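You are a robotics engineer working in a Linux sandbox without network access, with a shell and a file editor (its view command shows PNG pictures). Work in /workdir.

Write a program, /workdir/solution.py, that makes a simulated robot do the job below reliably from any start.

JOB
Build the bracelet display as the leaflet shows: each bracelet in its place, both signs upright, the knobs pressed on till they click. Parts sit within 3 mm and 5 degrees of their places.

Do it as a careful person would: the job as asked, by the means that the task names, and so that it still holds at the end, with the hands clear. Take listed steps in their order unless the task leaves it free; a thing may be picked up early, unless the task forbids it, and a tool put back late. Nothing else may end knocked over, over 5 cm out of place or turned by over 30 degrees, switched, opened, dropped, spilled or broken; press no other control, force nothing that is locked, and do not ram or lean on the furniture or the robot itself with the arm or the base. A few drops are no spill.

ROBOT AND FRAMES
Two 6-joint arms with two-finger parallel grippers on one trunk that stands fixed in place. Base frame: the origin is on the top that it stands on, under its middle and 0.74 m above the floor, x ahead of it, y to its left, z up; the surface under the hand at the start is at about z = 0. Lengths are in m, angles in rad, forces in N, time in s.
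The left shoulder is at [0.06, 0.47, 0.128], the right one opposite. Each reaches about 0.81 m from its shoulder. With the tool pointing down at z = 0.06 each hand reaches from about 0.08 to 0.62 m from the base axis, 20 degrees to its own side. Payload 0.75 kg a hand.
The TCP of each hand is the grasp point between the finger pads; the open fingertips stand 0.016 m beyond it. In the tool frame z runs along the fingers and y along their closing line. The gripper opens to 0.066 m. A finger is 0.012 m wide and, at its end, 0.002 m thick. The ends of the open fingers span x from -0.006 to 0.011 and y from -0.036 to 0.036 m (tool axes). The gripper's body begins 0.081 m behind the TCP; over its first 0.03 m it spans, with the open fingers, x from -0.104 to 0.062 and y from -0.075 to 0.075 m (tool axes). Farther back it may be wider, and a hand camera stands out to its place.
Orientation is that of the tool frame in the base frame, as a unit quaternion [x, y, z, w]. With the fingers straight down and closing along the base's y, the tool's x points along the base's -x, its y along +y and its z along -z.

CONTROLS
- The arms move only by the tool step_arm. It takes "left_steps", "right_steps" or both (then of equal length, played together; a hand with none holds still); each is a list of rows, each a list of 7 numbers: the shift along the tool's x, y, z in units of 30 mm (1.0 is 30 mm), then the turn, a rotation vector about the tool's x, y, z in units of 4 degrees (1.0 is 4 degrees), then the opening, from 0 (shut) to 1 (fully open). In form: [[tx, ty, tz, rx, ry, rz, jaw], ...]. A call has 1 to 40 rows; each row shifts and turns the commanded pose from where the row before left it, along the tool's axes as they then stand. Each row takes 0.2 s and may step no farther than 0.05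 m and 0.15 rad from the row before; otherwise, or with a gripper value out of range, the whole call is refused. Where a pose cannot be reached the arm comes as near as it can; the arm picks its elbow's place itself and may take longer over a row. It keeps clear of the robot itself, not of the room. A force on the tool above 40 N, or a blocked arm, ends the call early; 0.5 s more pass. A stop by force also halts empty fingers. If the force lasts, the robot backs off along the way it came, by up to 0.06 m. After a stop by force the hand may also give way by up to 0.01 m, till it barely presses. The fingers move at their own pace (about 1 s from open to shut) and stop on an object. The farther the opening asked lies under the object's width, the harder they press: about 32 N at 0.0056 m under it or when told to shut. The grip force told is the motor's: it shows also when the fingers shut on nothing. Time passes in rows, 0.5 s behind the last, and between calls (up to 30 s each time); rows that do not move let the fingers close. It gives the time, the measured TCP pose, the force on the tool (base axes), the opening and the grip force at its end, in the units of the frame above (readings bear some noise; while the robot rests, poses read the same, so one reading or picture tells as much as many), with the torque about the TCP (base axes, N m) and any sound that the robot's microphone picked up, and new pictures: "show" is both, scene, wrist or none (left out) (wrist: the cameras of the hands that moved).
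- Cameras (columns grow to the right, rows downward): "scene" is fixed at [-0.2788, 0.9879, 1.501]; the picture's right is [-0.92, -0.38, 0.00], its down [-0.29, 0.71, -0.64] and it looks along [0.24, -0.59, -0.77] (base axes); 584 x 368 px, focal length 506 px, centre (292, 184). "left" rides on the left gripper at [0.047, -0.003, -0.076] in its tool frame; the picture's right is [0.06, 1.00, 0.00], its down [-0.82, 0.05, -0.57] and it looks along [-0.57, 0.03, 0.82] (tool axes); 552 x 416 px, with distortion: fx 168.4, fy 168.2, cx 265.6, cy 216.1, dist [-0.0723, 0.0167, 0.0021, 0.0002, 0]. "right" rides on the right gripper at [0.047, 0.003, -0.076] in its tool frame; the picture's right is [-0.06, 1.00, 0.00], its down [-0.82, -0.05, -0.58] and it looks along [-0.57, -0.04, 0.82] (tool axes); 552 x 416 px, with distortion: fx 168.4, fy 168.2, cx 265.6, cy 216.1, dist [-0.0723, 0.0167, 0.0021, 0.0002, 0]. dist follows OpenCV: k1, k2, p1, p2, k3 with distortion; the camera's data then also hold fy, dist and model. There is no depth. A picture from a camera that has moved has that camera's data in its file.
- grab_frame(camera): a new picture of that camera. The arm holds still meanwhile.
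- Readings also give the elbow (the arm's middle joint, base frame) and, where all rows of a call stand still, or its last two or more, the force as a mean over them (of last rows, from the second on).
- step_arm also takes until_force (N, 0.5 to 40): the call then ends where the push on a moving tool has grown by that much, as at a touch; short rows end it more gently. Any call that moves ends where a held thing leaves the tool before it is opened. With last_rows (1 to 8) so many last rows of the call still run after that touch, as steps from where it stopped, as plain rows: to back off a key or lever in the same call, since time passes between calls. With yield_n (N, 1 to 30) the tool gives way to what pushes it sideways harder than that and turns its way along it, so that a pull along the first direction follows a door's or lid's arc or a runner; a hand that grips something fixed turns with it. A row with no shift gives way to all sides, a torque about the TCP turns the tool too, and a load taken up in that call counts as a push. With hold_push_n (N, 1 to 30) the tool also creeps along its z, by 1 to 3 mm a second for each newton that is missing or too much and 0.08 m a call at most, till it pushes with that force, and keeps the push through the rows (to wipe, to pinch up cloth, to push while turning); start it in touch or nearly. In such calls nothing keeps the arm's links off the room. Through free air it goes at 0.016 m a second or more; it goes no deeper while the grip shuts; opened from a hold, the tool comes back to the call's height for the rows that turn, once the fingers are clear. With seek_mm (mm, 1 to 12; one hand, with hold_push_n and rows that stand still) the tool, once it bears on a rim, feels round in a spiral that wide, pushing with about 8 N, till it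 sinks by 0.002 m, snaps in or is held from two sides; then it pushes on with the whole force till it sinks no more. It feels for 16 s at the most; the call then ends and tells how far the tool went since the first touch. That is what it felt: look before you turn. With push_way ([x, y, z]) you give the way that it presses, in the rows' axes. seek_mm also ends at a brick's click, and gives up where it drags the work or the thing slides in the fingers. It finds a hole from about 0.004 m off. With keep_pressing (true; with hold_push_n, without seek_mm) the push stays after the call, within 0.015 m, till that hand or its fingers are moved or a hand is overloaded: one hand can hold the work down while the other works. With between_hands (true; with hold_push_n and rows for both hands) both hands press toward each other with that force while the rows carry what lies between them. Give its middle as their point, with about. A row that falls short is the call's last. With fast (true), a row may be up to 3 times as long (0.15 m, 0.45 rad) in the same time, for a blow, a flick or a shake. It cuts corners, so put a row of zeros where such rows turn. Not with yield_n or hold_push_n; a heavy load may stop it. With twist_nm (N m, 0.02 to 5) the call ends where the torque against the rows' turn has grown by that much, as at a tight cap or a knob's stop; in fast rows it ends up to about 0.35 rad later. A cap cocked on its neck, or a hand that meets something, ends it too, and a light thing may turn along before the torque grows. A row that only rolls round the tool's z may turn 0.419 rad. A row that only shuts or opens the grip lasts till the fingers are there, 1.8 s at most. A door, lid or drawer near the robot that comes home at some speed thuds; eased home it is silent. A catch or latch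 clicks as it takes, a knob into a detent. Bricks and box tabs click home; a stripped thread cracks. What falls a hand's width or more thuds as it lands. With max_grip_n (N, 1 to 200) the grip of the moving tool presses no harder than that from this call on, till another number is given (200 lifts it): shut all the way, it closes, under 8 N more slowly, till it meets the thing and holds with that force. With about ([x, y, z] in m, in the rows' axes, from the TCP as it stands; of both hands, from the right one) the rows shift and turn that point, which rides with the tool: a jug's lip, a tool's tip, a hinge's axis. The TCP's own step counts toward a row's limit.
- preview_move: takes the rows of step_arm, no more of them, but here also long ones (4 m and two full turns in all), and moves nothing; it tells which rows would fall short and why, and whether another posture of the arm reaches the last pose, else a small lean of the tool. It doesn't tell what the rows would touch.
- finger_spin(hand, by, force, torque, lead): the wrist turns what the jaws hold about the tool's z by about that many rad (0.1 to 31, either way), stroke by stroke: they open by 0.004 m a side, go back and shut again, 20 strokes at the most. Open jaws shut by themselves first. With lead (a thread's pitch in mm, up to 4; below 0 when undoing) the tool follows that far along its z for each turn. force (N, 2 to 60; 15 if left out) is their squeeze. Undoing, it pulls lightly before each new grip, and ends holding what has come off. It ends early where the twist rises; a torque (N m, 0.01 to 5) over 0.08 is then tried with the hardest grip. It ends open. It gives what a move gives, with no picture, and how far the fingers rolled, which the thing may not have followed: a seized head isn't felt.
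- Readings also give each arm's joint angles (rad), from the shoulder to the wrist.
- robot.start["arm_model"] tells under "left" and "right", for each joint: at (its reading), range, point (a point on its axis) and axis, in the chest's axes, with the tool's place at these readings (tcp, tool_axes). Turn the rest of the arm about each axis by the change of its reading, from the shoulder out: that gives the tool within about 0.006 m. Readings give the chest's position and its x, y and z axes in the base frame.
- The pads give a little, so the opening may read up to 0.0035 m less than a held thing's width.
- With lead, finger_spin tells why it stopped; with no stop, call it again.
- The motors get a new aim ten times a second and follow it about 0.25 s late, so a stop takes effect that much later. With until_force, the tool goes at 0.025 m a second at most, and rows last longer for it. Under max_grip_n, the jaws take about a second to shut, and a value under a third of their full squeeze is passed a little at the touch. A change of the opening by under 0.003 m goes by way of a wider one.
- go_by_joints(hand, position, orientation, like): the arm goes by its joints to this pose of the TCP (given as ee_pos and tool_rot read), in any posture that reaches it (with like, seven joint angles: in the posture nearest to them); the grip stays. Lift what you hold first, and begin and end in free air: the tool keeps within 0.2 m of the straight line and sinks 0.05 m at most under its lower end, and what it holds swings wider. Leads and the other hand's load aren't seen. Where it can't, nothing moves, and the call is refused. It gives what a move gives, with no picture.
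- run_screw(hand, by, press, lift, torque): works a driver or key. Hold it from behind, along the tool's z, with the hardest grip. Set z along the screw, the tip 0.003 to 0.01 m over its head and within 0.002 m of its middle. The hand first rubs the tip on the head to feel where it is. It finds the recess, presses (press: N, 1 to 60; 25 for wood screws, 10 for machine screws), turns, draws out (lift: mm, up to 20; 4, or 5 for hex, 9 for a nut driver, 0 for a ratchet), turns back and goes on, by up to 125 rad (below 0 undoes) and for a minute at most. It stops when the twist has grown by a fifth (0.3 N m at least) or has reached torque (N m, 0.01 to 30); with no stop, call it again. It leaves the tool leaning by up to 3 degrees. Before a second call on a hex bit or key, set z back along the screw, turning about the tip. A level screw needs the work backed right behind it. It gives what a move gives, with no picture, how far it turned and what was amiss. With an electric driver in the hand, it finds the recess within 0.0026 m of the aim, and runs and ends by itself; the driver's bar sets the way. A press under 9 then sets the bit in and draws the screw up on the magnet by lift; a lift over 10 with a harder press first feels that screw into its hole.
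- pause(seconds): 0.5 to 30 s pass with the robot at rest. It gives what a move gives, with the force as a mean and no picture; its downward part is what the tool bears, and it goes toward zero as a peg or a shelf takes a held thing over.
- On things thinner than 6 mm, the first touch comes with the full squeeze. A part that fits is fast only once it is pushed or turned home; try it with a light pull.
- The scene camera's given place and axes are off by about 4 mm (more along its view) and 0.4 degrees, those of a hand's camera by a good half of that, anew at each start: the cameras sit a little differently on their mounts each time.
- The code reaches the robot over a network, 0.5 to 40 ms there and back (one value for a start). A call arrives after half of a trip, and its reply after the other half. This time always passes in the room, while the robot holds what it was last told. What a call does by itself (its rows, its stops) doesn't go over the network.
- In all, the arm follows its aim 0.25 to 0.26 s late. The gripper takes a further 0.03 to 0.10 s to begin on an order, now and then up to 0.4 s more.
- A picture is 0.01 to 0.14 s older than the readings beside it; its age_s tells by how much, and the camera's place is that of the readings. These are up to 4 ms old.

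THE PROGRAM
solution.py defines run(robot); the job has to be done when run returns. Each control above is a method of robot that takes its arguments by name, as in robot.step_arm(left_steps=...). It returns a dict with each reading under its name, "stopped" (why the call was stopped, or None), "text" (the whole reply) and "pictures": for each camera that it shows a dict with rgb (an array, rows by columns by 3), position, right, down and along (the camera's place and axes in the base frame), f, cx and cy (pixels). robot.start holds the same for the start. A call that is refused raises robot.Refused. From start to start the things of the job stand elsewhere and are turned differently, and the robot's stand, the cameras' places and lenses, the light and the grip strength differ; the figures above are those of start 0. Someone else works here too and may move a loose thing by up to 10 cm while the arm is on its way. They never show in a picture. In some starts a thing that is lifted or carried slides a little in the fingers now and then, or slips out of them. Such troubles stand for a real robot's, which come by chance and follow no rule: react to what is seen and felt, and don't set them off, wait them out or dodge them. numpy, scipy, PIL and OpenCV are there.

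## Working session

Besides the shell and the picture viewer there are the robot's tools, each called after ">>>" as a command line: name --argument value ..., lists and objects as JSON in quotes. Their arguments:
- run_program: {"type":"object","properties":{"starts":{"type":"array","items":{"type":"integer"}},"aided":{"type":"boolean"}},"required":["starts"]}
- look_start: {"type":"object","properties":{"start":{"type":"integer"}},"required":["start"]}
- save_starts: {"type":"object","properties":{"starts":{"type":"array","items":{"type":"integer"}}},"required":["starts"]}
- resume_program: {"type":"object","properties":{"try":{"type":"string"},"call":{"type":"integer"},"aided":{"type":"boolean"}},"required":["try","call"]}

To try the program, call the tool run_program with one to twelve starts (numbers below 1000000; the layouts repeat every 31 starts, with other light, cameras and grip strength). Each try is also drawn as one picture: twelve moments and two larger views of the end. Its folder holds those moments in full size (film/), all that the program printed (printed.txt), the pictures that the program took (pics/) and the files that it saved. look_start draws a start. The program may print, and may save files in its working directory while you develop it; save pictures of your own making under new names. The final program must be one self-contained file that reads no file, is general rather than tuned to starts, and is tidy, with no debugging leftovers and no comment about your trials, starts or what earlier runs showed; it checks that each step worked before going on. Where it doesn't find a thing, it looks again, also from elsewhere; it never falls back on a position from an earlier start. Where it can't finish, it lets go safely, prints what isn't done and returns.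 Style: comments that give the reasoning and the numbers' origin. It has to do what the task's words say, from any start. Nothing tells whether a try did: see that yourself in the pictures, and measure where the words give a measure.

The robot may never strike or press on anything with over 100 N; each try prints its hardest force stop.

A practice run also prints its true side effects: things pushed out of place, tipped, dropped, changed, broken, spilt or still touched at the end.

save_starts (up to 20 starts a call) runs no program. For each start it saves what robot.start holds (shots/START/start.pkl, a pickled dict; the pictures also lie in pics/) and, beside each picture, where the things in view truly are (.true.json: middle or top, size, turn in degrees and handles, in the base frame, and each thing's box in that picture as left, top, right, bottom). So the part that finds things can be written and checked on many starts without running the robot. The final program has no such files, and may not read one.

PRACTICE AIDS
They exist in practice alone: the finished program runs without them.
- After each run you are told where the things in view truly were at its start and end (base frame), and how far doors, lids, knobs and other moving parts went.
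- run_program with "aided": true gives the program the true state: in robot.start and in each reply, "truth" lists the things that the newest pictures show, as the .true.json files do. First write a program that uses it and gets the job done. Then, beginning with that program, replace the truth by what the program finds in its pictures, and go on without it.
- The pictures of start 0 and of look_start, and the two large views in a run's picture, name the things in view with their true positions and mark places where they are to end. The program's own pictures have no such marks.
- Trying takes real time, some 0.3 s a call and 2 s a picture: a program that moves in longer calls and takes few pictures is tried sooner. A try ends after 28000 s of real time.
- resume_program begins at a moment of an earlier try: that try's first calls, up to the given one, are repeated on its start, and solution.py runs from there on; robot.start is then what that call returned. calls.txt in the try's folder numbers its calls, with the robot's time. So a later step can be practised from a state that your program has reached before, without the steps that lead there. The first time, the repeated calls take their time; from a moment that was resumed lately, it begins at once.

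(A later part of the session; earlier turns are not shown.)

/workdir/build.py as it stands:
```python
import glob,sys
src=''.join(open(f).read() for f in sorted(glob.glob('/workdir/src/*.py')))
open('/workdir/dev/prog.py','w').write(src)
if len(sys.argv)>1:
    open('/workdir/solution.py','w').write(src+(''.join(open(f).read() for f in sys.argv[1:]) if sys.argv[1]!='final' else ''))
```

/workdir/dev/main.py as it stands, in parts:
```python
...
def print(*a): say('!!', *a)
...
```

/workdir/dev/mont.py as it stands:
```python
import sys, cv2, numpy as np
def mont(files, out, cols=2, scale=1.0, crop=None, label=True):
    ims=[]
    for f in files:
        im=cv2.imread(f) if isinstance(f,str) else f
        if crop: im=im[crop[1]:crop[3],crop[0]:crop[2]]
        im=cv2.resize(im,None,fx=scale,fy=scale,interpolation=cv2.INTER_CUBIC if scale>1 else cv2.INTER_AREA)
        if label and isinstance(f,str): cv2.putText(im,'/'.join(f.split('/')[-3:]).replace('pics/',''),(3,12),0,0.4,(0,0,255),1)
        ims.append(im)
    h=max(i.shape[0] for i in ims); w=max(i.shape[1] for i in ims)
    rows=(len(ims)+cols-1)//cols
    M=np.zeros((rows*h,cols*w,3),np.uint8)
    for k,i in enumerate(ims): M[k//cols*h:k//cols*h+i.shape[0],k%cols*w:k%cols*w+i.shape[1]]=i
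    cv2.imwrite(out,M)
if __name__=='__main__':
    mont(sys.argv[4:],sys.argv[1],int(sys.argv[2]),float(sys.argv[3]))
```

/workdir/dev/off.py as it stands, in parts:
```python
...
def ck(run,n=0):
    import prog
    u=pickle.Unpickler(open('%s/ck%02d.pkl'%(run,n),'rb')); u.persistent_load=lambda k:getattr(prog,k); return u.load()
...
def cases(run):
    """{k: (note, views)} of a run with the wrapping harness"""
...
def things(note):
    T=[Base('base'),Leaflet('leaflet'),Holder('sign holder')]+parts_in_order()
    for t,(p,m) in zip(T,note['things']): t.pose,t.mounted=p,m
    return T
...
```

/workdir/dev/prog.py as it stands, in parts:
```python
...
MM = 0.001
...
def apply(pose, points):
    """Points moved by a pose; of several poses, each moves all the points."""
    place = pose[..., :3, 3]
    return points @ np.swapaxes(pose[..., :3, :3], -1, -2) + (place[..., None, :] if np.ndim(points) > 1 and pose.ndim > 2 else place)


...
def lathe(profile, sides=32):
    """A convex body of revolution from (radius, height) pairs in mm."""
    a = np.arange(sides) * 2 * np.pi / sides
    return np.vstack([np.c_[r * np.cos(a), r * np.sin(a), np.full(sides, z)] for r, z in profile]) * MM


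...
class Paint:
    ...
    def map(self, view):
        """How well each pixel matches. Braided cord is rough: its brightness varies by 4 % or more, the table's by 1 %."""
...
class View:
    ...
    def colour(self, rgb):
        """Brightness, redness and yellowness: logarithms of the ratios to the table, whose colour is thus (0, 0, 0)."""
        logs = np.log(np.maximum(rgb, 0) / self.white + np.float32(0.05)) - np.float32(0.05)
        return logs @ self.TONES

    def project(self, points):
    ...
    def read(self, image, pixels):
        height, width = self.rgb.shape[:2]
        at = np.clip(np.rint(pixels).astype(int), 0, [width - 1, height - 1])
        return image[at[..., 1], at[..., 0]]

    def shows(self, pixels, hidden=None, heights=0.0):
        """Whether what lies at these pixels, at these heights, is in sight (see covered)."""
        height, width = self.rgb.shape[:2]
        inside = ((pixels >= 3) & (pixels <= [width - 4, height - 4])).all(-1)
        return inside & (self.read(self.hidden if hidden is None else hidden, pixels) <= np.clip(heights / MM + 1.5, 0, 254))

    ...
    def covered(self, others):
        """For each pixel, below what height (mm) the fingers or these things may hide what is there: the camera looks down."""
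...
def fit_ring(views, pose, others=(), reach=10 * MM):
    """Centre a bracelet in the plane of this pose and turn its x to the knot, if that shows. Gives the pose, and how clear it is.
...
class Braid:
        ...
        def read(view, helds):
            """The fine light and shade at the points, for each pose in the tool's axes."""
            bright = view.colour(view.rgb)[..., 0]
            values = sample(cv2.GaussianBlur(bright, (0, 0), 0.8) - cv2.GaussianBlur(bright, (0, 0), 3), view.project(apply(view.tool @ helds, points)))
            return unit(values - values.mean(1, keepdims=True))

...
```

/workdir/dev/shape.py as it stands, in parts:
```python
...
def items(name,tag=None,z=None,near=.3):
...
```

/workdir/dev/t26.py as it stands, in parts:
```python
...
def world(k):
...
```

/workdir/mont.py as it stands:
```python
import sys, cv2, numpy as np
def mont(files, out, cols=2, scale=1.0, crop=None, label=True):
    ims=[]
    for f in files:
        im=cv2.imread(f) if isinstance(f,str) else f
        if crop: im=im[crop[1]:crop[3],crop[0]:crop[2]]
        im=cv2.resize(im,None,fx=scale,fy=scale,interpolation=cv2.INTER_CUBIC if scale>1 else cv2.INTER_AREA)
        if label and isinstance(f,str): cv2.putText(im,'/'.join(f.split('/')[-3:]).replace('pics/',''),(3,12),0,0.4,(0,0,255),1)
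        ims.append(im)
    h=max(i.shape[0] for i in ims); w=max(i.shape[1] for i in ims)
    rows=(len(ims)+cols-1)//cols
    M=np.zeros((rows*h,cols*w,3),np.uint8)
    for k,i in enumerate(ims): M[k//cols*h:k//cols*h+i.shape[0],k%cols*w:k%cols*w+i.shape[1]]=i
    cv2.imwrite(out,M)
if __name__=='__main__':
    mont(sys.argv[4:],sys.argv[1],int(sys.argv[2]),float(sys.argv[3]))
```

```bash
cd /workdir; cat src/30_arm.py; cat dev/off.py | head -120
```

```text
# ------------------------------------------------------------------ an arm

class Interrupted(Exception):
    """A step can't go on as it was planned."""


class Arm:
    """Kinematics and motion. Joint angles are as the motors read them; poses are the true ones."""

    JOINTS = [0, 1, 3, 4, 5, 6]      # the third of the seven listed joints does not move
    GIVE = np.array([4, 3.5, 3.5, 14, 14, 14]) / 1000      # rad per N m, from how far the joints sag under the arm's weight

    def __init__(self, robot, side):
        self.robot, self.side = robot, side
        start = robot.start
        model = start["arm_model"][side]
        points = np.array(model["point"])
        self.shoulder = points[1] + start["chest position"]
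        upper = points[3] - points[1]
        self.upper, self.fore = np.linalg.norm(upper), np.linalg.norm(points[5] - points[3])
        self.hand = np.linalg.norm(model["tcp"] - points[5])
        self.sign = np.where([1, 0, 0, 1, 0, 1], np.sign(model["axis"][0][2]), 1.0)      # the left arm is mirrored
        waist = self.sign[0] * model["at"][0]
        self.crook = np.arctan2(upper[:2] @ [np.cos(waist), np.sin(waist)], upper[2]) - model["at"][1]
        self.limits = np.array(model["range"])[self.JOINTS]
        self.offsets = np.zeros(6)      # true angles less read ones; calibration finds them
        self.heard = []
        self.take(start)
        # The task's figures for the camera's mount; calibration refines it.
        self.given_mount = shift(47 * MM, 2.9 * MM * self.sign[0], -75.4 * MM)
        self.given_mount[:3, :3] = Rotation.from_matrix(np.array(
            [[-0.06, -0.817, -0.5736], [0.9982, -0.049, -0.0348], [0, -0.5746, 0.8184]])
            * np.outer([1, self.sign[0], 1], [self.sign[0], 1, 1])).as_matrix()
        self.mount = self.given_mount
        self.command = self.joints.copy()
        self.command_known = False
        self.way = np.ones(6)           # which way each joint was last driven
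        self.learnt = np.zeros((2, 6))  # what the lag has beyond the usual, for each way
        self.jaw, self.parked = 1.0, False
        self.part = self.held = None    # what is in the fingers, and its pose in the tool's axes

    def take(self, reply):
        self.reply = reply
        joints = np.array(reply[self.side + "_joint angles"])[self.JOINTS]
        # The tool's pose is told more finely than the angles (0.1 mm against 1.5 mrad), so it is used to refine them.
        pose = shift(*reply[self.side + "_ee_pos"])
        pose[:3, :3] = Rotation.from_quat(reply[self.side + "_tool_rot"]).as_matrix()
        gaps = difference(self.forward(joints + 1e-6 * np.eye(7, 6, -1)), pose) / np.repeat([0.1 * MM, 0.7e-3], 3)
        slopes = (gaps[1:] - gaps[0]) / 1e-6
        self.joints = joints - np.linalg.solve(slopes @ slopes.T + np.eye(6) / 1.5e-3 ** 2, slopes @ gaps[0])
        self.opening = reply[self.side + "_grip_width"]
        self.heard += [reply["heard"]] if "heard" in reply else []

    def forward(self, angles):
        q = np.moveaxis(angles * self.sign, -1, 0)
        return (shift(*self.shoulder) @ turn(2, q[0]) @ turn(1, q[1] + self.crook) @ shift(z=self.upper)
                @ turn(1, q[2] - self.crook) @ shift(z=self.fore)
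                @ turn(2, q[3]) @ turn(1, q[4]) @ turn(2, q[5]) @ shift(z=self.hand))

    def tool(self, joints=None):
        return self.forward((self.joints if joints is None else joints) + self.offsets)

    def balls(self, joints, opening, load=None):
        """Balls round the hand with its load (given in tool axes), and round the forearm and the upper arm."""
        finger = FINGER_BALLS + [0, opening / 2, 0, 0]
        tool = self.tool(joints)
        hand = moved(tool, np.vstack([finger, finger * [1, -1, 1, 1], PALM_BALLS] + ([] if load is None else [load])))
        elbow = apply(shift(*self.shoulder) @ turn(2, self.sign[0] * joints[..., 0]) @ turn(1, joints[..., 1] + self.crook), self.upper * UP)
        wrist = apply(tool, -self.hand * UP)
        links = [np.insert(a + share * (b - a), 3, 0.04, -1) for a, b in ((wrist, elbow), (elbow, self.shoulder)) for share in (0.2, 0.4, 0.6, 0.8, 1)]
        return hand, np.stack(links[:5], -2), np.stack(links[5:], -2)

    def solve(self, pose):
        """Joints (elbow up) for the pose(s), and the room left to the nearest limit in rad; below 0: out of reach."""
        wrist = pose[..., :3, 3] - self.hand * pose[..., :3, 2] - self.shoulder
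        waist, radius = np.arctan2(wrist[..., 1], wrist[..., 0]), np.hypot(wrist[..., 0], wrist[..., 1])
        cosine = ((wrist ** 2).sum(-1) - self.upper ** 2 - self.fore ** 2) / (2 * self.upper * self.fore)
        bend = np.arccos(np.clip(cosine, -1, 1))
        rise = np.arctan2(radius, wrist[..., 2]) - np.arctan2(self.fore * np.sin(bend), self.upper + self.fore * np.cos(bend))
        rest = turn(1, -rise - bend) @ turn(2, -waist) @ pose
        joints = self.sign * np.stack([waist, rise - self.crook, bend + self.crook, np.arctan2(rest[..., 1, 2], rest[..., 0, 2]),
                                       np.arccos(np.clip(rest[..., 2, 2], -1, 1)), np.arctan2(rest[..., 2, 1], -rest[..., 2, 0])], -1)
        joints = joints - self.offsets
        room = np.minimum(joints - self.limits[:, 0], self.limits[:, 1] - joints).min(-1) - 0.06      # 0.06: the largest lag
        # A nearly straight elbow or wrist turns small moves into wide swings.
        room = np.minimum(room, np.minimum((np.where(cosine < 1, bend, 1 - cosine) - 0.4) / 3, joints[..., 4] - 0.3))
        return joints, np.minimum(room, 1.9 - np.abs(joints[..., 3]))

    def raised(self, joints, height, inwards=0.0):
        """The posture with the tool that much higher; drawn in towards the shoulder as far as is asked, or needed."""
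        tool = self.tool(joints)
        for back in np.arange(inwards, 0.2, 0.02):
            found, room = self.solve(shift(*(height * UP - back * unit(tool[:3, 3] - self.shoulder) * [1, 1, 0])) @ tool)
            if room > -0.05 and np.abs(found - joints).max() < 1.5:
                return found
        return joints

    def lag(self, joints, way):
        """How far a command has to lead the joints that are driven this way: sag and friction, as measured in free air."""
        radius = self.upper * np.sin(joints[1] + self.crook) + self.fore * np.sin(joints[1] + joints[2])
        sag = np.array([0, -49 * radius, -5, 0, 0, 0])
        friction = np.array([3, 11 + 17 * radius, 9, 3, 3, 3.5])
        return (sag + way * friction) / 1000 + np.where(way > 0, *self.learnt)

    def rows_to(self, command):
        """The rows that take the commanded pose to these joint angles."""
        for count in itertools.count(int(np.abs(command - self.command).sum() / 0.3) + 1):
            poses = self.forward(np.linspace(self.command, command, count + 1))
            steps = inverse(poses[:-1]) @ poses[1:]
            shifts, turns = steps[:, :3, 3], Rotation.from_matrix(steps[:, :3, :3]).as_rotvec()
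            if np.linalg.norm(shifts, axis=1).max() < 0.045 and np.linalg.norm(turns, axis=1).max() < 0.14:      # a row's limits
                break
        rows = np.c_[shifts / 0.03, turns / (4 * DEG), np.full(count, self.jaw)].tolist()
        self.command = command
        return rows

    def send(self, rows, **options):
        for first in range(0, len(rows), 40):
            last_part = first + 40 >= len(rows)
            self.take(self.robot.step_arm(**{self.side + "_steps": rows[first:first + 40]}, **(options if last_part else {})))
            if self.reply["stopped"] or "short" in self.reply["text"]:
                self.lose_command()
                raise Interrupted(self.reply["stopped"] or "a pose was not reached")

    def lose_command(self):
        """The robot has moved the commanded pose by itself: guess it, until anchor() sets it anew."""
        self.command = self.joints + (self.lag(self.joints, self.way) + self.lag(self.joints, -self.way)) / 2
        self.command_known = False

    def anchor(self):
        """Rows are relative; go_by_joints is absolute, so it makes the commanded pose known. Free air only."""
        if not self.command_known:
            pose = self.forward(self.command)
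            try:
                self.take(self.robot.go_by_joints(hand=self.side, position=pose[:3, 3].tolist(), like=np.insert(self.command, 2, 0).tolist(),
                                                  orientation=Rotation.from_matrix(pose[:3, :3]).as_quat().tolist()))
                self.command_known = not self.reply["stopped"]
            except self.robot.Refused:
                pass

    def follow(self, path, still=0, **options):
        """Drive through these joint angles, each joint led by its lag."""
        rows, last = [], self.joints
        for joints in path:
            moving = np.abs(joints - last) > 0.0015      # one encoder count
            self.way = np.where(moving, np.sign(joints - last), self.way)
            last = np.where(moving, joints, last)
            rows += self.rows_to(joints + self.lag(joints, self.way))
        self.send(rows + [[0.0] * 6 + [float(self.jaw)]] * still, **options)

    def line(self, pose, step=0.02, start=None):
        """Joints along the straight line to the pose."""
        start = self.tool() if start is None else start
        way = difference(pose, start)
        count = int(max(np.linalg.norm(way[:3]) / step, np.linalg.norm(way[3:]) / 0.12)) + 1
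        joints, room = self.solve(np.array([nudged(start, way * k / count) for k in range(1, count + 1)]))
        if room.min() < -0.05 or np.abs(np.diff(joints, axis=0)).max(initial=0) > 1:
            raise Interrupted("a pose is out of reach")
        return joints

    def rise(self, height):
        """Straight up, as far as the arm reaches."""
        for step in np.diff(np.linspace(0, height, int(height / 0.04) + 2)):
            self.follow(np.linspace(self.joints, self.raised(self.joints, step), 4)[1:])

    def settle(self, pose, point=TIP, within=1.0 * MM):
        """Come to rest with this point of the tool at its place; gives the error left.

        What is left in free air is lag that wasn't allowed for, and is learnt; not so if the tool stays too high: that is a touch.
        """
        goal, before, held_up = self.solve(pose)[0], self.learnt.copy(), 0
        for attempt in range(9):
            error = apply(self.tool(), point) - apply(pose, point)
            askew = np.linalg.norm(difference(self.tool(), pose)[3:])
            held_up = held_up + 1 if attempt and error[2] > 1.5 * MM else 0
            if held_up == 4:
                self.learnt = before
            if held_up == 4 or attempt == 8 or (np.hypot(*error[:2]) < within and abs(error[2]) < 1.5 * MM and askew < 0.7 * DEG):
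                return error
            if attempt:
                rows = (self.way < 0).astype(int), np.arange(6)
                self.learnt[rows] = np.clip(self.learnt[rows] + 0.6 * (goal - self.joints), -0.015, 0.015)
            self.follow([goal])

    def press(self, pose, force):
        """Press straight down from this pose. A command that just lay lower would push outwards too, as the joints give unequally."""
        joints = self.solve(pose)[0]
        levers = (self.tool(joints) - self.tool(joints + 1e-6 * np.eye(6)))[:, 2, 3] / 1e-6
        self.way = np.where(np.abs(levers) > 0.02, np.sign(levers), self.way)
        self.send(self.rows_to(joints + self.lag(joints, self.way) + self.GIVE * levers * force))

    def grip(self, opening, still=1, **options):
        self.jaw = np.clip(opening / FULL_OPENING, 0, 1)
        self.send([[0.0] * 6 + [float(self.jaw)]] * still, **options)

    def look(self):
        return View(self.robot.grab_frame(camera=self.side)["pictures"][self.side], self)
import sys,pickle,json,glob,time; sys.path.insert(0,'/workdir/dev'); sys.path.insert(0,'/workdir')
from prog import *
from mont import mont
np.set_printoptions(linewidth=200,suppress=True,precision=2)
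class Fake:
    def __init__(s,start): s.start=start
def load(run):
    f=open(run+'/log.pkl','rb'); out=[]
    try:
        while True: out.append(pickle.load(f))
    except Exception: pass
    if isinstance(out[0],list): out=[e[:3] for e in out[0]]
    return out
def pic(p):
    return p if p['rgb'].ndim==3 else dict(p,rgb=cv2.imdecode(p['rgb'],1))
def draw(v,items,scale=2,crop=None):
    im=cv2.resize(v.rgb[...,::-1].copy(),None,fx=scale,fy=scale,interpolation=cv2.INTER_CUBIC); allp=[]
    for faces,pose in items:
        for pieces,paint in faces:
            P,px,n=v.outline(pieces,pose,v.hidden); allp.append(px)
            for p in px: cv2.circle(im,tuple(np.rint(((p+.5)*scale-.5)*16).astype(int)),12,(0,255,0),-1,cv2.LINE_AA,4)
    if crop:
        allp=np.vstack(allp); c=(allp.min(0)+allp.max(0))/2 if len(allp) else np.array([276,150])
        im=cv2.getRectSubPix(im,(int(crop[0]*scale),int(crop[1]*scale)),tuple(map(float,c*scale)))
    return im
def replay(run):
    """views of an e2 run with calibration redone; cached"""
    import os
    log=load(run); rb=Fake(log[0][2]); arms={s:Arm(rb,s) for s in('right','left')}; C=Calibration(list(arms.values())); V=[]; truth={}
    for e in log:
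        if e[0]=='note':
            if e[1]=='view': V[-1].tag=e[2]['tag']
            continue
        n,k,r=e; t=r.get('truth',[]) if isinstance(r,dict) else []; t=t['things'] if isinstance(t,dict) else t
        for x in t: truth[(x['name'],round(x['centre'][0],2),round(x['centre'][1],2))]=x
        if 'right_joint angles' in r:
            for A in arms.values(): A.take(r)
        for side,p in r['pictures'].items():
            if side!='scene':
                A=arms[side]; V.append(View(pic(p),A)); V[-1].tag='start'
    truth=list(truth.values()); b=[t for t in truth if t['name']=='display base'][0]
    if os.path.exists(run+'/cal.pkl'): cal=pickle.load(open(run+'/cal.pkl','rb'))
    else:
        for v in V[:2]: C.see_fingers(v)
        for v in V:
            if v.tag=='base' or (v.tag=='survey' and not any(s[0] is v.arm and s[1] is not None for s in C.evidence)):
                v.update()
                if v.tag=='survey':
                    sc,pose=search([v],WALNUT,Base.stencils,np.arange(0,180,6)*DEG,(.15,-.3),(.55,.15),(),1)[0]
                    f=max([Fit(Base.faces,pose@turn(2,a),[v],[.03]*3+[.1]*3,16) for a in(0,np.pi)],key=lambda f:f.support)
                    if not C.places: C.places.append(np.r_[f.pose[:2,3],heading(f.pose)])
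                else: f=Fit(Base.faces,C.base(),[v],[.02]*3+[.06]*3,16)
                if f.support>.6: C.see_base(v,f)
        cal=(C.places,{s:(a.offsets,a.mount) for s,a in arms.items()}); pickle.dump(cal,open(run+'/cal.pkl','wb'))
    for s,a in arms.items(): a.offsets,a.mount=cal[1][s]
    for v in V: v.update()
    return V,truth,flat(*cal[0][-1])
RUNS=['runs/010_start7']+sorted(r for r in glob.glob('runs/011_*') if not r.endswith('12'))
def tpose(t,z=None):
    return flat(t['centre'][0],t['centre'][1],t['yaw']*DEG,t['foot_top_z'][0] if z is None else z)
def target(v,truth):
    ts=[t for t in truth if t['name']==v.tag]
    return min(ts,key=lambda t:np.linalg.norm(v.project(np.array(t['centre']))-[265,110]))
def crop(v,p,w,h,scale):
    c=v.project(np.array(p)); im=cv2.getRectSubPix(v.rgb[...,::-1].copy(),(w,h),tuple(map(float,c)))
    return cv2.resize(im,None,fx=scale,fy=scale,interpolation=cv2.INTER_CUBIC)
def mine(T,B):
    """truth -> my frame through the base; returns function(t,z)->pose"""
    b=[t for t in T if t['name']=='display base'][0]; M=B@inverse(flat(b['centre'][0],b['centre'][1],(b['yaw']+90)*DEG))
    return lambda t,z=None: M@tpose(t,z)
def rectify(v,pose,u,w,cell):
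    """picture on the plane z=0 of pose; columns x in u, rows y in w (mm)"""
    g=grid((u[0]*MM,w[0]*MM),(u[1]*MM,w[1]*MM),cell*MM); px=v.project(apply(pose,g))
    im=sample(v.rgb[...,::-1].copy(),px,cv2.INTER_CUBIC); im[~v.shows(px)]=(255,0,255); return im
def ck(run,n=0):
    import prog
    u=pickle.Unpickler(open('%s/ck%02d.pkl'%(run,n),'rb')); u.persistent_load=lambda k:getattr(prog,k); return u.load()
def allviews(run,job):
    """every hand picture of the run, with the job's calibration"""
    V=[]
    for e in load(run):
        if e[0] in('note','refused'): continue
        r=e[2]
        if 'right_joint angles' in r and e[0]!='grab_frame':
            for a in job.arms: a.take(r)
        for a in job.arms:
            if a.side in r['pictures']: V.append(View(pic(r['pictures'][a.side]),a)); V[-1].truth=r.get('truth')
    return V
def cases(run):
    """{k: (note, views)} of a run with the wrapping harness"""
    log=load(run); rb=Fake(log[0][2]); arms={s:Arm(rb,s) for s in('right','left')}; raw=[]; out={}
    for e in log:
        if e[0]=='refused': continue
        if e[0]=='note':
            n=e[2]; A=arms[n['side']]; A.offsets,A.mount=n['offsets'],n['mount']; V=[]
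            for p,j,o,t in raw[-n['n']:]:
                A.joints,A.opening=j,o; V.append(View(pic(p),A)); V[-1].truth=t['things'] if isinstance(t,dict) else t
            out[n['k']]=(n,V); continue
        r=e[2]
        if e[0]!='grab_frame': last=r
        for s,A in arms.items():
            if s in r['pictures']: A.take(last); raw.append((r['pictures'][s],A.joints,A.opening,r.get('truth')))
    return out
def things(note):
    T=[Base('base'),Leaflet('leaflet'),Holder('sign holder')]+parts_in_order()
    for t,(p,m) in zip(T,note['things']): t.pose,t.mounted=p,m
    return T
def truerr(view,T,thing,pose):
    """truth - mine (mm), through the base"""
    b=[x for x in view.truth if x['name']=='display base']; ts=[x for x in view.truth if x['name']==thing.name]
    if not b or not ts: return np.full(3,np.nan)
    b=b[0]; M=T[0].pose@inverse(flat(b['centre'][0],b['centre'][1],(b['yaw']+90)*DEG))
    h=np.vstack(thing.hull()); c=apply(pose,(h.min(0)+h.max(0))/2)
    return min((apply(M,np.array(x['centre']))-c for x in ts),key=np.linalg.norm)*1e3
```

```bash
cd /workdir; cat dev/main.py; ls runs | tail -15; ls dev
```

```text
# dev harness: logging by wrapping, checkpoints, truth comparison, overlays
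RESUME = None
STOP = 99
SKIP = ()
_st = {'k': 0, 'n0': 0}
_print = print
def print(*a): say('!!', *a)
def _v(x): return '[' + ' '.join('%.1f' % v for v in np.ravel(x)) + ']'
def _d(d): return _v(d[:3] * 1e3) + _v(d[3:] / DEG)
def _overlay(what, thing, pose, views):
    k = _st['k'] = _st['k'] + 1; ims = []
    for view in views:
        im = cv2.resize(view.rgb[..., ::-1].copy(), None, fx=2, fy=2, interpolation=cv2.INTER_CUBIC)
        for pieces, _ in thing.faces:
            for p in view.outline(pieces, pose, view.hidden)[1]: cv2.circle(im, tuple(np.rint((p * 2 + .5) * 16).astype(int)), 12, (0, 255, 0), -1, cv2.LINE_AA, 4)
        ims.append(im)
    cv2.imwrite('o%03d_%s_%s.jpg' % (k, what, thing.name.split()[0]), np.hstack(ims), [1, 85])
    job = _st['job']
    _st['rb'].note('dev', what=what, thing=thing.name, pose=pose, k=k, n=len(views), side=view.arm.side, offsets=view.arm.offsets, mount=view.arm.mount,
                   things=[(t.pose, t.mounted) for t in job.world.things], held=view.arm.held)
    return k
def _truth(thing, pose):
    t = _st['rb'].truth; b = [x for x in t if x['name'] == 'display base']
    if b: _st['b'] = b[0]
    ts = [x for x in t if x['name'] == thing.name]
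    if not ts or 'b' not in _st: return ''
    b = _st['b']; M = _st['job'].base.pose @ inverse(flat(b['centre'][0], b['centre'][1], (b['yaw'] + 90) * DEG))
    h = np.vstack(thing.hull()); c = apply(pose, (h.min(0) + h.max(0)) / 2)
    x = min(ts, key=lambda x: np.linalg.norm(apply(M, np.array(x['centre'])) - c))
    yaw = wrap(heading(M) + x['yaw'] * DEG - heading(pose))
    return ' T%s' % _v((apply(M, np.array(x['centre'])) - c) * 1e3) + ('' if isinstance(thing, (Roll, Knob)) else 'y%.0f' % ((yaw if isinstance(thing, Bracelet) else wrap(2 * yaw) / 2) / DEG)) + ('t%d' % x['tilt'] if x['tilt'] else '')
def _wrap(cls, name):
    def deco(f):
        old = getattr(cls, name) if cls else globals()[name]
        new = lambda *a, **k: f(old, *a, **k)
        setattr(cls, name, new) if cls else globals().__setitem__(name, new)
    return deco
def _measure(old, self, views, pose, others, reach, spreads=None):
    p, s = old(self, views, pose, others, reach, spreads)
    if spreads and not isinstance(self, Base):
        what = 'base' if isinstance(self, Base) else 'last' if spreads == [SNUG] else 'look'
        k = _overlay(what, self, p, views)
        say(' %s#%d %.2f' % (what, k, s), _d(difference(p, pose)) + (_truth(self, p) if what == 'look' else ''))
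    return p, s
_wrap(Thing, 'measure')(_measure); _wrap(Bracelet, 'measure')(_measure)
@_wrap(Job, 'see_base')
def _(old, job, views):
    b = job.base.pose; F = globals()['Fit']; fits = []
    globals()['Fit'] = lambda *a, **k: fits.append(F(*a, **k)) or fits[-1]
    try: r = old(job, views)
    finally: globals()['Fit'] = F
    k = _overlay('base', job.base, job.base.pose, views); d = difference(job.base.pose, flat(*b[:2, 3], heading(b)))
    say(' base#%d' % k, '/'.join('%.2f' % f.support for f in fits), _v(d[:3] * 1e3)); return r
def _held(old, self, view, held, others, lifted):
    _st['s'] = None; F = globals()['Fit']; fits = []
    globals()['Fit'] = lambda *a, **k: fits.append(F(*a, **k)) or fits[-1]
    try: p = old(self, view, held, others, lifted)
    finally: globals()['Fit'] = F
    k = _overlay('held', self, view.tool @ p, [view]); s = fits[0].support if fits else _st['s']
    near = np.linalg.norm((view.tool @ p - _st['job'].base.pose)[:2, 3]) < .09
    say(' held#%d' % k, '%.2f' % s if s else '', '' if lifted else 'w%.1f' % (view.opening * 1e3), _d(difference(p, held)) + (_truth(self, view.tool @ p) if near else '')); return p
for _c in (Part, Bracelet, Knob): _wrap(_c, 'measure_held')(_held)
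@_wrap(Braid, 'follow')
def _(old, *a):
    r = old(*a); _st['s'] = r[1]; return r
@_wrap(Arm, 'settle')
def _(old, *a, **k):
    e = old(*a, **k)
    if np.hypot(*e[:2]) > 1e-3 or abs(e[2]) > 1.5e-3: say(' settle', _v(e * 1e3))
    return e
@_wrap(Job, 'feel_down')
def _(old, job, arm, goal, home):
    hs = []; f = arm.follow
    def g(path, **k):
        f(path, **k); hs.append(('o' if len(path) > 1 else '') + '%.0f' % (job.height(arm, goal) * 1e3))
    arm.follow = g
    try: return old(job, arm, goal, home)
    finally: del arm.follow; say(' feel', *hs)
@_wrap(Job, 'release')
def _(old, job, move, goal):
    arm = move.arm; say(' release', _v((arm.tool() @ arm.held - goal)[:3, 3] * 1e3), *arm.heard); arm.heard.clear(); return old(job, move, goal)
@_wrap(None, 'plan')
def _(old, world, part, base):
    m = old(world, part, base)
    say('%s c%d %s g%d y%.0f l%.0f $%.1f %s' % (part.name.split()[0], _st['rb'].n + _st['n0'], m.arm.side[0], part.grips.index(m.grip), YAWS[m.index[0]] / DEG, LEANS[m.index[1]] / DEG, m.cost, '' if m.final else 'relay%s' % _v(m.goal[:2, 3] * 1e3))); return m
@_wrap(Job, 'find')
def _(old, job, thing, *a, **k):
    r = old(job, thing, *a, **k)
    if _st.get('begun') or not r: say('!! find', thing.name, r and _v(thing.pose[:3, 3] * 1e3) + _truth(thing, thing.pose))
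    return r
@_wrap(Job, 'begin')
def _(old, job):
    if not RESUME:
        _st['job'] = job; old(job)
        say('begin', [job.calibration.pictures(a) for a in job.arms], len(job.calibration.places))
    else:
        u = _pickle.Unpickler(open('%s/ck%02d.pkl' % RESUME[:2], 'rb')); u.persistent_load = lambda k: globals()[k]
        job.__dict__.update(u.load().__dict__); job.robot = rb = _st['rb']; _st['job'] = job; _st['n0'] = RESUME[2]; job.share_out = lambda: 0
        for a in job.arms: a.robot = rb; a.take(rb.start)
        for p, q in zip(job.parts, parts_in_order()):
            if not p.mounted: p.__dict__.update({k: v for k, v in q.__dict__.items() if k != 'pose'})
    _st['begun'] = True
@_wrap(Job, 'mount')
def _(old, job, part):
    n = job.parts.index(part)
    if n >= STOP or n in SKIP or part.mounted: return
    checkpoint(job, _st['rb'], n); old(job, part)
def checkpoint(job, rb, n):
    keep = job.robot; job.robot = None; so = job.__dict__.pop('share_out', 0)
    for a in job.arms: a.robot = None; a.reply = None
    ev = job.calibration.evidence; job.calibration.evidence = []
    with open('ck%02d.pkl' % n, 'wb') as f:
        p = _pickle.Pickler(f); names = {id(v): k for k, v in globals().items() if isinstance(v, type) and v.__module__ == __name__}
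        p.persistent_id = lambda o: names.get(id(o)); p.dump(job)
    job.robot = keep; job.calibration.evidence = ev
    for a in job.arms: a.robot = keep
    say('CHECKPOINT', n, 'call', rb.n + _st['n0'], 't', rb.t, 'cpu %.0f' % _time.process_time())
@_wrap(None, 'run')
def _(old, robot):
    rb = _st['rb'] = Logged(robot)
    try: old(rb)
    finally:
        _st['t'] = rb.t; r = rb.grab_frame(camera='scene'); say('END t', _st.get('t'), 'cpu %.0f' % _time.process_time())

        say('VERDICT', verdict(rb.truth))
def verdict(t):
    b = [x for x in t if x['name'] == 'display base']
    if not b: return 'no truth'
    B = flat(b[0]['centre'][0], b[0]['centre'][1], (b[0]['yaw'] + 90) * DEG); out = []
    for p in parts_in_order():
        G = B @ p.place; ts = [x for x in t if x['name'] == p.name]
        if not ts: out.append(p.name[:4] + '?'); continue
        x = min(ts, key=lambda x: np.linalg.norm(x['centre'][:2] - G[:2, 3]))
        c = np.array(x['centre']); yaw = x['yaw'] * DEG
        if isinstance(p, Bracelet): c[:2] -= 0.003 * np.array([np.cos(yaw), np.sin(yaw)])
        dy = wrap((yaw - heading(G)) * len(p.turns)) / len(p.turns) / DEG * (len(p.turns) < 24)
        out.append('%s %.1f/%.0f/%.0f/%d' % (p.name[:4], np.linalg.norm(c[:2] - G[:2, 3]) * 1e3, (x['foot_top_z'][0] - G[2, 3]) * 1e3, dy, x['tilt']))
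    return ' '.join(out)
014_start5
015_start3
016_start3
017_start3
018_start3
019_start0
020_start0
021_start0
022_start0
022_start3
023_start1
023_start10
023_start12
023_start27
023_start6
__pycache__
an1.py
an2.py
an3.py
an4.py
an5.py
an6.py
an7.py
an8.py
conf.py
devlib.py
e1.py
e2.py
e3.py
ed.py
guard.py
lay.py
logtail.py
main.py
mont.py
off.py
ov.py
prog.py
prog_v2.py
replay.py
shape.py
shape2.py
smoke.py
t1.py
t10.py
t11.py
t12.py
t13.py
t14.py
t15.py
t16.py
t17.py
t18.py
t19.py
t19b.py
t2.py
t20.py
t21.py
t22.py
t23.py
t24.py
t25.py
t26.py
t27.py
t28.py
t29.py
t3.py
t30.py
t31.py
t32.py
t33.py
t34.py
t35.py
t36.py
t37.py
t38.py
t39.py
t4.py
t40.py
t41.py
t42.py
t43.py
t44.py
t45.py
t46.py
t47.py
t48.py
t49.py
t5.py
t50.py
t51.py
t52.py
t53.py
t6.py
t7.py
t8.py
t9.py
vis0.py
```

```bash
cd /workdir; cp -r src src_v4; cat > dev/t54.py <<'E'
# ring support stats: clearness and paint match, by colour
from off import *
import collections
rows=collections.defaultdict(list)
for run in sys.argv[1:]:
    C=cases(run)
    for k,(n,V) in C.items():
        if 'bracelet' not in n['thing'] or n['what'] not in('look','last'): continue
        T=things(n); th=[t for t in T if t.name==n['thing']][0]; others=[t for t in T if t.pose is not None and t is not th]
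        pose,clear=fit_ring(V,n['pose'],others,4*MM)
        circle = apply(pose, lathe([(27, 9), (27, 15)], 60))
        m=[];cols=[];rg=[]
        for v in V:
            px=v.project(circle); px=px[v.shows(px,v.covered(others),circle[:,2])]
            m.append(v.read(th.paint.map(v),px)); c=v.colour(v.rgb); sm=cv2.GaussianBlur(c,(0,0),1.5); cols.append(v.read(sm,px))
            rg.append(v.read(cv2.GaussianBlur(np.abs(c-sm)[...,0],(0,0),1.2),px))
        m=np.concatenate(m); cols=np.vstack(cols); rg=np.concatenate(rg)
        rows[n['thing'].split()[0]].append((clear,m.mean()))
        if n['thing'][:4] in('whit','grey'): print(run[5:],k,n['what'],n['thing'][:5],'seat' if pose[2,3]>.015 else '    ','clear %.2f match %.2f'%(clear,m.mean()),'L',np.percentile(cols[:,0],[10,50,90]),np.median(cols[:,1:],0),'rough %.3f'%np.median(rg))
for c,r in rows.items(): r=np.array(r); print(c,len(r),'clear',np.percentile(r[:,0],[0,10,50]),'match',np.percentile(r[:,1],[0,10,50]))
E
cd dev && cd .. && python3 build.py >/dev/null; time python3 dev/t54.py runs/022_start{0,3} runs/023_start{1,6,10,12,27} 2>&1 | cut -c1-130
```

```text
022_start0 69 look white      clear 0.54 match 0.49 L [-0.2  -0.12 -0.07] [-0.02 -0.04] rough 0.027
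022_start0 70 look white      clear 0.92 match 0.82 L [-0.87 -0.33 -0.13] [-0.02 -0.03] rough 0.110
022_start0 71 last white      clear 0.88 match 0.44 L [-1.13 -0.69 -0.33] [0.   0.01] rough 0.100
022_start0 78 look white seat clear 0.87 match 0.77 L [-0.75 -0.45 -0.25] [-0.02 -0.04] rough 0.130
022_start0 80 look white seat clear 0.86 match 0.79 L [-0.75 -0.42 -0.22] [-0.02 -0.04] rough 0.133
022_start0 82 look white seat clear 0.87 match 0.81 L [-0.74 -0.41 -0.23] [-0.02 -0.05] rough 0.133
022_start0 84 look white seat clear 0.86 match 0.86 L [-0.66 -0.4  -0.22] [-0.02 -0.04] rough 0.130
022_start0 88 look white seat clear 0.86 match 0.80 L [-0.72 -0.37 -0.15] [-0.02 -0.05] rough 0.127
022_start0 90 look white seat clear 0.87 match 0.85 L [-0.68 -0.34 -0.16] [-0.02 -0.06] rough 0.124
022_start0 95 look white seat clear 0.86 match 0.81 L [-0.73 -0.38 -0.18] [-0.02 -0.05] rough 0.130
022_start0 97 look white seat clear 0.86 match 0.86 L [-0.63 -0.36 -0.17] [-0.02 -0.05] rough 0.125
022_start0 102 look white seat clear 0.86 match 0.85 L [-0.69 -0.38 -0.2 ] [-0.03 -0.05] rough 0.140
022_start0 106 look white seat clear 0.86 match 0.81 L [-0.72 -0.41 -0.19] [-0.02 -0.05] rough 0.134
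022_start0 107 look grey       clear 0.96 match 0.95 L [-1.09 -0.7  -0.59] [-0.07 -0.14] rough 0.109
022_start0 108 last grey       clear 0.96 match 0.85 L [-1.61 -0.98 -0.68] [-0.07 -0.16] rough 0.099
022_start0 115 look grey  seat clear 0.89 match 0.87 L [-1.41 -1.06 -0.9 ] [-0.02 -0.08] rough 0.124
022_start3 74 look white      clear 0.90 match 0.62 L [-1.03 -0.49 -0.13] [-0.02 -0.04] rough 0.090
022_start3 75 last white      clear 0.86 match 0.45 L [-1.15 -0.69 -0.23] [-0.02 -0.02] rough 0.080
022_start3 82 look white seat clear 0.90 match 0.70 L [-0.77 -0.53 -0.29] [-0.01 -0.04] rough 0.106
022_start3 84 look white seat clear 0.87 match 0.64 L [-0.9  -0.56 -0.29] [-0.01 -0.03] rough 0.107
022_start3 88 look white seat clear 0.85 match 0.79 L [-0.72 -0.43 -0.26] [-0.02 -0.05] rough 0.098
022_start3 89 look grey       clear 0.96 match 0.98 L [-0.87 -0.7  -0.55] [-0.07 -0.16] rough 0.075
022_start3 90 last grey       clear 0.96 match 0.97 L [-1.12 -0.73 -0.54] [-0.08 -0.18] rough 0.065
022_start3 97 look grey  seat clear 0.86 match 0.88 L [-1.32 -1.06 -0.83] [-0.04 -0.11] rough 0.101
023_start1 87 look white      clear 0.97 match 0.91 L [-0.6  -0.3  -0.12] [-0.03 -0.05] rough 0.115
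023_start1 88 last white      clear 0.95 match 0.69 L [-0.76 -0.52 -0.34] [-0.03 -0.04] rough 0.103
023_start1 92 look white      clear 0.95 match 0.79 L [-0.93 -0.36 -0.21] [-0.02 -0.03] rough 0.149
023_start1 93 last white      clear 0.91 match 0.41 L [-1.18 -0.73 -0.31] [-0.01 -0.  ] rough 0.131
023_start1 101 look white seat clear 0.90 match 0.74 L [-0.84 -0.43 -0.26] [-0.03 -0.06] rough 0.171
023_start1 102 look grey       clear 0.98 match 0.99 L [-1.06 -0.71 -0.6 ] [-0.07 -0.16] rough 0.138
023_start1 103 last grey       clear 0.97 match 0.95 L [-1.34 -0.95 -0.7 ] [-0.07 -0.16] rough 0.122
023_start1 111 look grey  seat clear 0.89 match 0.79 L [-1.5  -1.1  -0.86] [-0.04 -0.09] rough 0.169
023_start1 113 look grey  seat clear 0.89 match 0.79 L [-1.52 -1.1  -0.86] [-0.03 -0.09] rough 0.172
023_start1 119 look grey  seat clear 0.89 match 0.71 L [-1.58 -1.11 -0.86] [-0.03 -0.07] rough 0.156
023_start1 121 look grey  seat clear 0.89 match 0.72 L [-1.62 -1.08 -0.82] [-0.03 -0.08] rough 0.158
023_start1 127 look grey  seat clear 0.90 match 0.84 L [-1.53 -1.11 -0.86] [-0.04 -0.1 ] rough 0.165
023_start1 129 look grey  seat clear 0.89 match 0.85 L [-1.44 -1.09 -0.83] [-0.04 -0.1 ] rough 0.160
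023_start1 135 look grey  seat clear 0.90 match 0.77 L [-1.55 -1.08 -0.86] [-0.03 -0.08] rough 0.158
023_start6 86 look white      clear 0.96 match 0.86 L [-0.68 -0.2  -0.07] [-0.06 -0.1 ] rough 0.079
023_start6 87 last white      clear 0.93 match 0.56 L [-0.87 -0.57 -0.24] [-0.06 -0.09] rough 0.080
023_start6 95 look white seat clear 0.91 match 0.45 L [-0.96 -0.66 -0.48] [-0.03 -0.06] rough 0.116
023_start10 68 look white      clear 0.96 match 0.91 L [-0.59 -0.26 -0.13] [-0.04 -0.08] rough 0.066
023_start10 69 last white      clear 0.93 match 0.67 L [-0.66 -0.39 -0.04] [-0.08 -0.1 ] rough 0.064
023_start10 77 look white seat clear 0.94 match 0.55 L [-0.85 -0.59 -0.45] [-0.04 -0.07] rough 0.090
023_start12 78 look white      clear 0.97 match 0.67 L [-0.78 -0.56 -0.28] [-0.02 -0.04] rough 0.120
023_start12 79 last white      clear 0.96 match 0.38 L [-1.03 -0.67 -0.52] [-0.01 -0.01] rough 0.103
023_start12 83 look white      clear 0.96 match 0.76 L [-0.8  -0.44 -0.24] [-0.02 -0.04] rough 0.158
023_start12 84 last white      clear 0.93 match 0.50 L [-1.07 -0.65 -0.32] [-0.02 -0.02] rough 0.149
023_start12 92 look white seat clear 0.86 match 0.63 L [-0.87 -0.55 -0.24] [-0.02 -0.05] rough 0.185
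023_start12 94 look white seat clear 0.86 match 0.61 L [-0.9  -0.57 -0.26] [-0.02 -0.05] rough 0.190
023_start12 100 look white seat clear 0.86 match 0.62 L [-0.93 -0.57 -0.27] [-0.02 -0.04] rough 0.190
023_start12 101 look grey       clear 0.97 match 0.91 L [-1.39 -0.82 -0.63] [-0.07 -0.15] rough 0.179
023_start12 102 last grey       clear 0.96 match 0.80 L [-1.64 -1.03 -0.8 ] [-0.06 -0.13] rough 0.173
023_start12 110 look grey  seat clear 0.91 match 0.77 L [-1.57 -1.21 -0.85] [-0.04 -0.1 ] rough 0.198
023_start27 83 look white      clear 0.96 match 0.73 L [-1.05 -0.41 -0.19] [-0.03 -0.05] rough 0.149
023_start27 84 last white      clear 0.95 match 0.30 L [-1.31 -0.85 -0.48] [-0.03 -0.04] rough 0.156
023_start27 85 look white      clear 0.96 match 0.72 L [-1.07 -0.41 -0.19] [-0.03 -0.06] rough 0.153
023_start27 86 last white      clear 0.94 match 0.29 L [-1.27 -0.84 -0.48] [-0.03 -0.03] rough 0.155
023_start27 87 look white      clear 0.97 match 0.71 L [-1.1  -0.43 -0.18] [-0.04 -0.06] rough 0.154
023_start27 88 last white      clear 0.95 match 0.31 L [-1.35 -0.82 -0.49] [-0.03 -0.03] rough 0.157
023_start27 96 look white seat clear 0.89 match 0.49 L [-1.02 -0.65 -0.27] [-0.   -0.01] rough 0.171
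purple 41 clear [0.94 0.96 0.97] match [0.89 0.95 0.98]
teal 38 clear [0.96 0.96 0.98] match [0.81 0.86 0.93]
pink 25 clear [0.96 0.96 0.98] match [0.85 0.89 0.94]
yellow 31 clear [0.94 0.96 0.97] match [0.73 0.78 0.9 ]
white 43 clear [0.54 0.86 0.9 ] match [0.29 0.42 0.7 ]
grey 18 clear [0.86 0.89 0.91] match [0.71 0.75 0.85]
real	1m19.691s
user	1m16.775s
sys	0m1.728s
```

```bash
cd /workdir; for s in 6 10 27; do echo == $s; grep -n -A40 'CHECKPOINT 6' runs/023_start$s/out.txt | grep -v 'held\|base#\|settle' | cut -c1-140 | head -24; done
```

```text
== 6
117:CHECKPOINT 6 call 380 t 511.2 cpu 53
118-white c380 l g0 y165 l24 $1.3 
119- look#86 0.82 [-0.4 0.4 0.0][0.0 0.0 -1.3] T[-1.1 -2.5 1.3]y1
120- last#87 0.51 [0.6 1.2 0.0][0.0 0.0 0.0]
127- release [-0.1 -0.4 2.0]
129- look#95 0.38 [-0.1 -1.4 -0.0][-0.4 0.7 -85.8] T[-4.2 1.2 -1.1]y87
130-!! white bracelet: it isn't where it was
131-!! find white bracelet False
132-!! find white bracelet False
133-!! find white bracelet False
134-!! find white bracelet False
135-!! find white bracelet [290.6 -279.8 0.0] T[134.7 274.1 57.1]y120
136-white c438 r g0 y0 l-36 $inf 
137-!! white bracelet: no grasp is in reach and clear
138-!! find white bracelet False
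139-!! find white bracelet False
140-!! find white bracelet [291.2 -280.0 0.0] T[134.1 274.3 57.1]y120
141-white c456 r g0 y0 l-36 $inf 
142-!! white bracelet: no grasp is in reach and clear
143-!! find white bracelet False
144-!! find white bracelet False
145-!! find white bracelet [291.4 -280.0 0.0] T[133.9 274.3 57.1]y120
146-white c474 r g0 y0 l-36 $inf 
147-!! white bracelet: no grasp is in reach and clear
== 10
96:CHECKPOINT 6 call 326 t 456.3 cpu 80
97-white c326 l g0 y45 l24 $1.1 
98- look#68 0.86 [-0.3 1.5 0.0][0.0 0.0 1.0] T[0.7 -3.2 -1.6]y1
99- last#69 0.61 [-0.2 0.4 0.0][0.0 0.0 0.0]
107- release [-0.5 -0.1 1.7]
109- look#77 0.49 [-0.3 -0.1 -0.0][0.0 0.0 -0.9] T[1.2 -0.9 -0.8]y2
110-!! white bracelet: it isn't where it was
111-!! find white bracelet False
112-!! find white bracelet False
113-!! find white bracelet False
114-!! find white bracelet False
115-!! find white bracelet [369.2 -349.4 0.0] T[-42.1 293.3 57.9]y-112
116-white c391 r g0 y0 l-36 $inf 
117-!! white bracelet: no grasp is in reach and clear
118-!! find white bracelet False
119-!! find white bracelet False
120-!! find white bracelet [370.2 -349.2 0.0] T[-43.1 293.1 57.9]y-112
121-white c409 r g0 y0 l-36 $inf 
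122-!! white bracelet: no grasp is in reach and clear
123-!! find white bracelet False
124-!! find white bracelet False
125-!! find white bracelet [369.8 -349.0 0.0] T[-42.7 292.9 57.9]y-112
126-white c427 r g0 y0 l-36 $inf 
127-!! white bracelet: no grasp is in reach and clear
== 27
115:CHECKPOINT 6 call 367 t 496.9 cpu 55
116-white c367 l g0 y345 l24 $1.8 
117- look#83 0.69 [1.2 0.1 0.0][0.0 0.0 -1.7] T[-2.4 0.4 0.6]y1
118- last#84 0.28 [1.0 -0.2 0.0][0.0 0.0 0.0]
119-!! white bracelet: it isn't where it was
120-!! find white bracelet [409.0 199.7 0.0] T[-1.8 0.3 0.6]y-0
121-white c388 l g0 y345 l24 $1.9 
122- look#85 0.70 [0.2 -0.2 0.0][0.0 0.0 -1.2] T[-2.0 0.4 0.6]y1
123- last#86 0.29 [2.6 -0.6 0.0][0.0 0.0 0.0]
124-!! white bracelet: it isn't where it was
125-!! find white bracelet [408.6 199.7 0.0] T[-1.4 0.3 0.6]y0
126-white c404 l g0 y345 l24 $1.9 
127- look#87 0.70 [0.8 0.2 0.0][0.0 0.0 0.1] T[-2.2 0.0 0.6]y0
128- last#88 0.31 [0.8 -0.6 0.0][0.0 0.0 0.0]
135- release [-0.1 0.0 1.3]
137- look#96 0.43 [-0.1 0.3 0.0][-0.1 0.9 -114.5] T[4.8 0.6 -0.1]y116
138-!! white bracelet: it isn't where it was
139-!! find white bracelet False
140-!! find white bracelet False
141-!! find white bracelet False
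142-!! find white bracelet False
143-!! find white bracelet [513.2 -364.2 0.0]
144-white c467 r g0 y0 l-36 $inf 
145-!! white bracelet: no grasp is in reach and clear
```

```bash
cd /workdir; cat > dev/t55.py <<'E'
from off import *
for run in sys.argv[1:]:
    job=ck(run,6)
    print(run,[(t.name[:6],(t.pose[:2,3]*1e3).round().tolist()) for t in job.world.things if t.pose is not None and not t.mounted])
E
python3 dev/t55.py runs/023_start{6,10,27}; cat dev/t47.py; ls runs/023_start6 | grep -v '^o\|^ck' 
```

```text
from off import *
ims=[]
for spec in sys.argv[3:]:
    run,ks=spec.split(':'); C=cases(glob.glob('runs/%s*'%run)[0])
    for k in ks.split(','):
        n,V=C[int(k)]; T=things(n); t=[x for x in T if x.name==n['thing']][0]
        for v in V:
            im=draw(v,[(t.faces,n['pose'])],int(sys.argv[2]),(200,200) if isinstance(t,Sign) else (130,130) if isinstance(t,Bracelet) else (80,80)); im=cv2.resize(im,(300,300),interpolation=cv2.INTER_AREA); cv2.putText(im,k,(5,20),0,.6,(0,0,255),2); ims.append(im)
mont(ims,'tmp/a.png',int(sys.argv[1]),1)
calls.txt
film
film.png
log.pkl
pics
printed.txt
solution.pyTraceback (most recent call last):
  File "/workdir/dev/t55.py", line 3, in <module>
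    job=ck(run,6)
  File "/workdir/dev/off.py", line 77, in ck
    u=pickle.Unpickler(open('%s/ck%02d.pkl'%(run,n),'rb')); u.persistent_load=lambda k:getattr(prog,k); return u.load()
                                                                                                               ~~~~~~^^
  File "/workdir/dev/off.py", line 77, in <lambda>
    u=pickle.Unpickler(open('%s/ck%02d.pkl'%(run,n),'rb')); u.persistent_load=lambda k:getattr(prog,k); return u.load()
                                                                                       ~~~~~~~^^^^^^^^
AttributeError: module 'prog' has no attribute '_c'
```

```bash
cd /workdir; sed -i "s/u.persistent_load=lambda k:getattr(prog,k)/u.persistent_load=lambda k:getattr(prog,{'_c':'Knob'}.get(k,k))/" dev/off.py; python3 dev/t55.py runs/023_start{6,10,27}; python3 dev/t47.py 6 3 023_start6:95 023_start27:96 023_start10:77
```

```text
runs/023_start6 [('base', [383.0, -49.0]), ('leafle', [531.0, -182.0]), ('sign h', [169.0, -361.0]), ('white ', [227.0, 160.0]), ('grey b', [287.0, -268.0]), ('top ba', [103.0, 76.0]), ('brass ', [448.0, 143.0]), ('brass ', [131.0, -46.0]), ('price ', [140.0, -366.0]), ('header', [199.0, -357.0])]
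runs/023_start10 [('base', [394.0, -66.0]), ('leafle', [542.0, -269.0]), ('sign h', [240.0, -301.0]), ('white ', [356.0, 105.0]), ('grey b', [365.0, -337.0]), ('top ba', [161.0, -102.0]), ('brass ', [254.0, 181.0]), ('brass ', [134.0, 258.0]), ('price ', [210.0, -300.0]), ('header', [270.0, -303.0])]
runs/023_start27 [('base', [356.0, -33.0]), ('leafle', [532.0, -189.0]), ('sign h', [187.0, -380.0]), ('white ', [408.0, 199.0]), ('grey b', [511.0, -353.0]), ('top ba', [129.0, -25.0]), ('brass ', [494.0, -90.0]), ('brass ', [475.0, 71.0]), ('price ', [159.0, -389.0]), ('header', [216.0, -371.0])]
```

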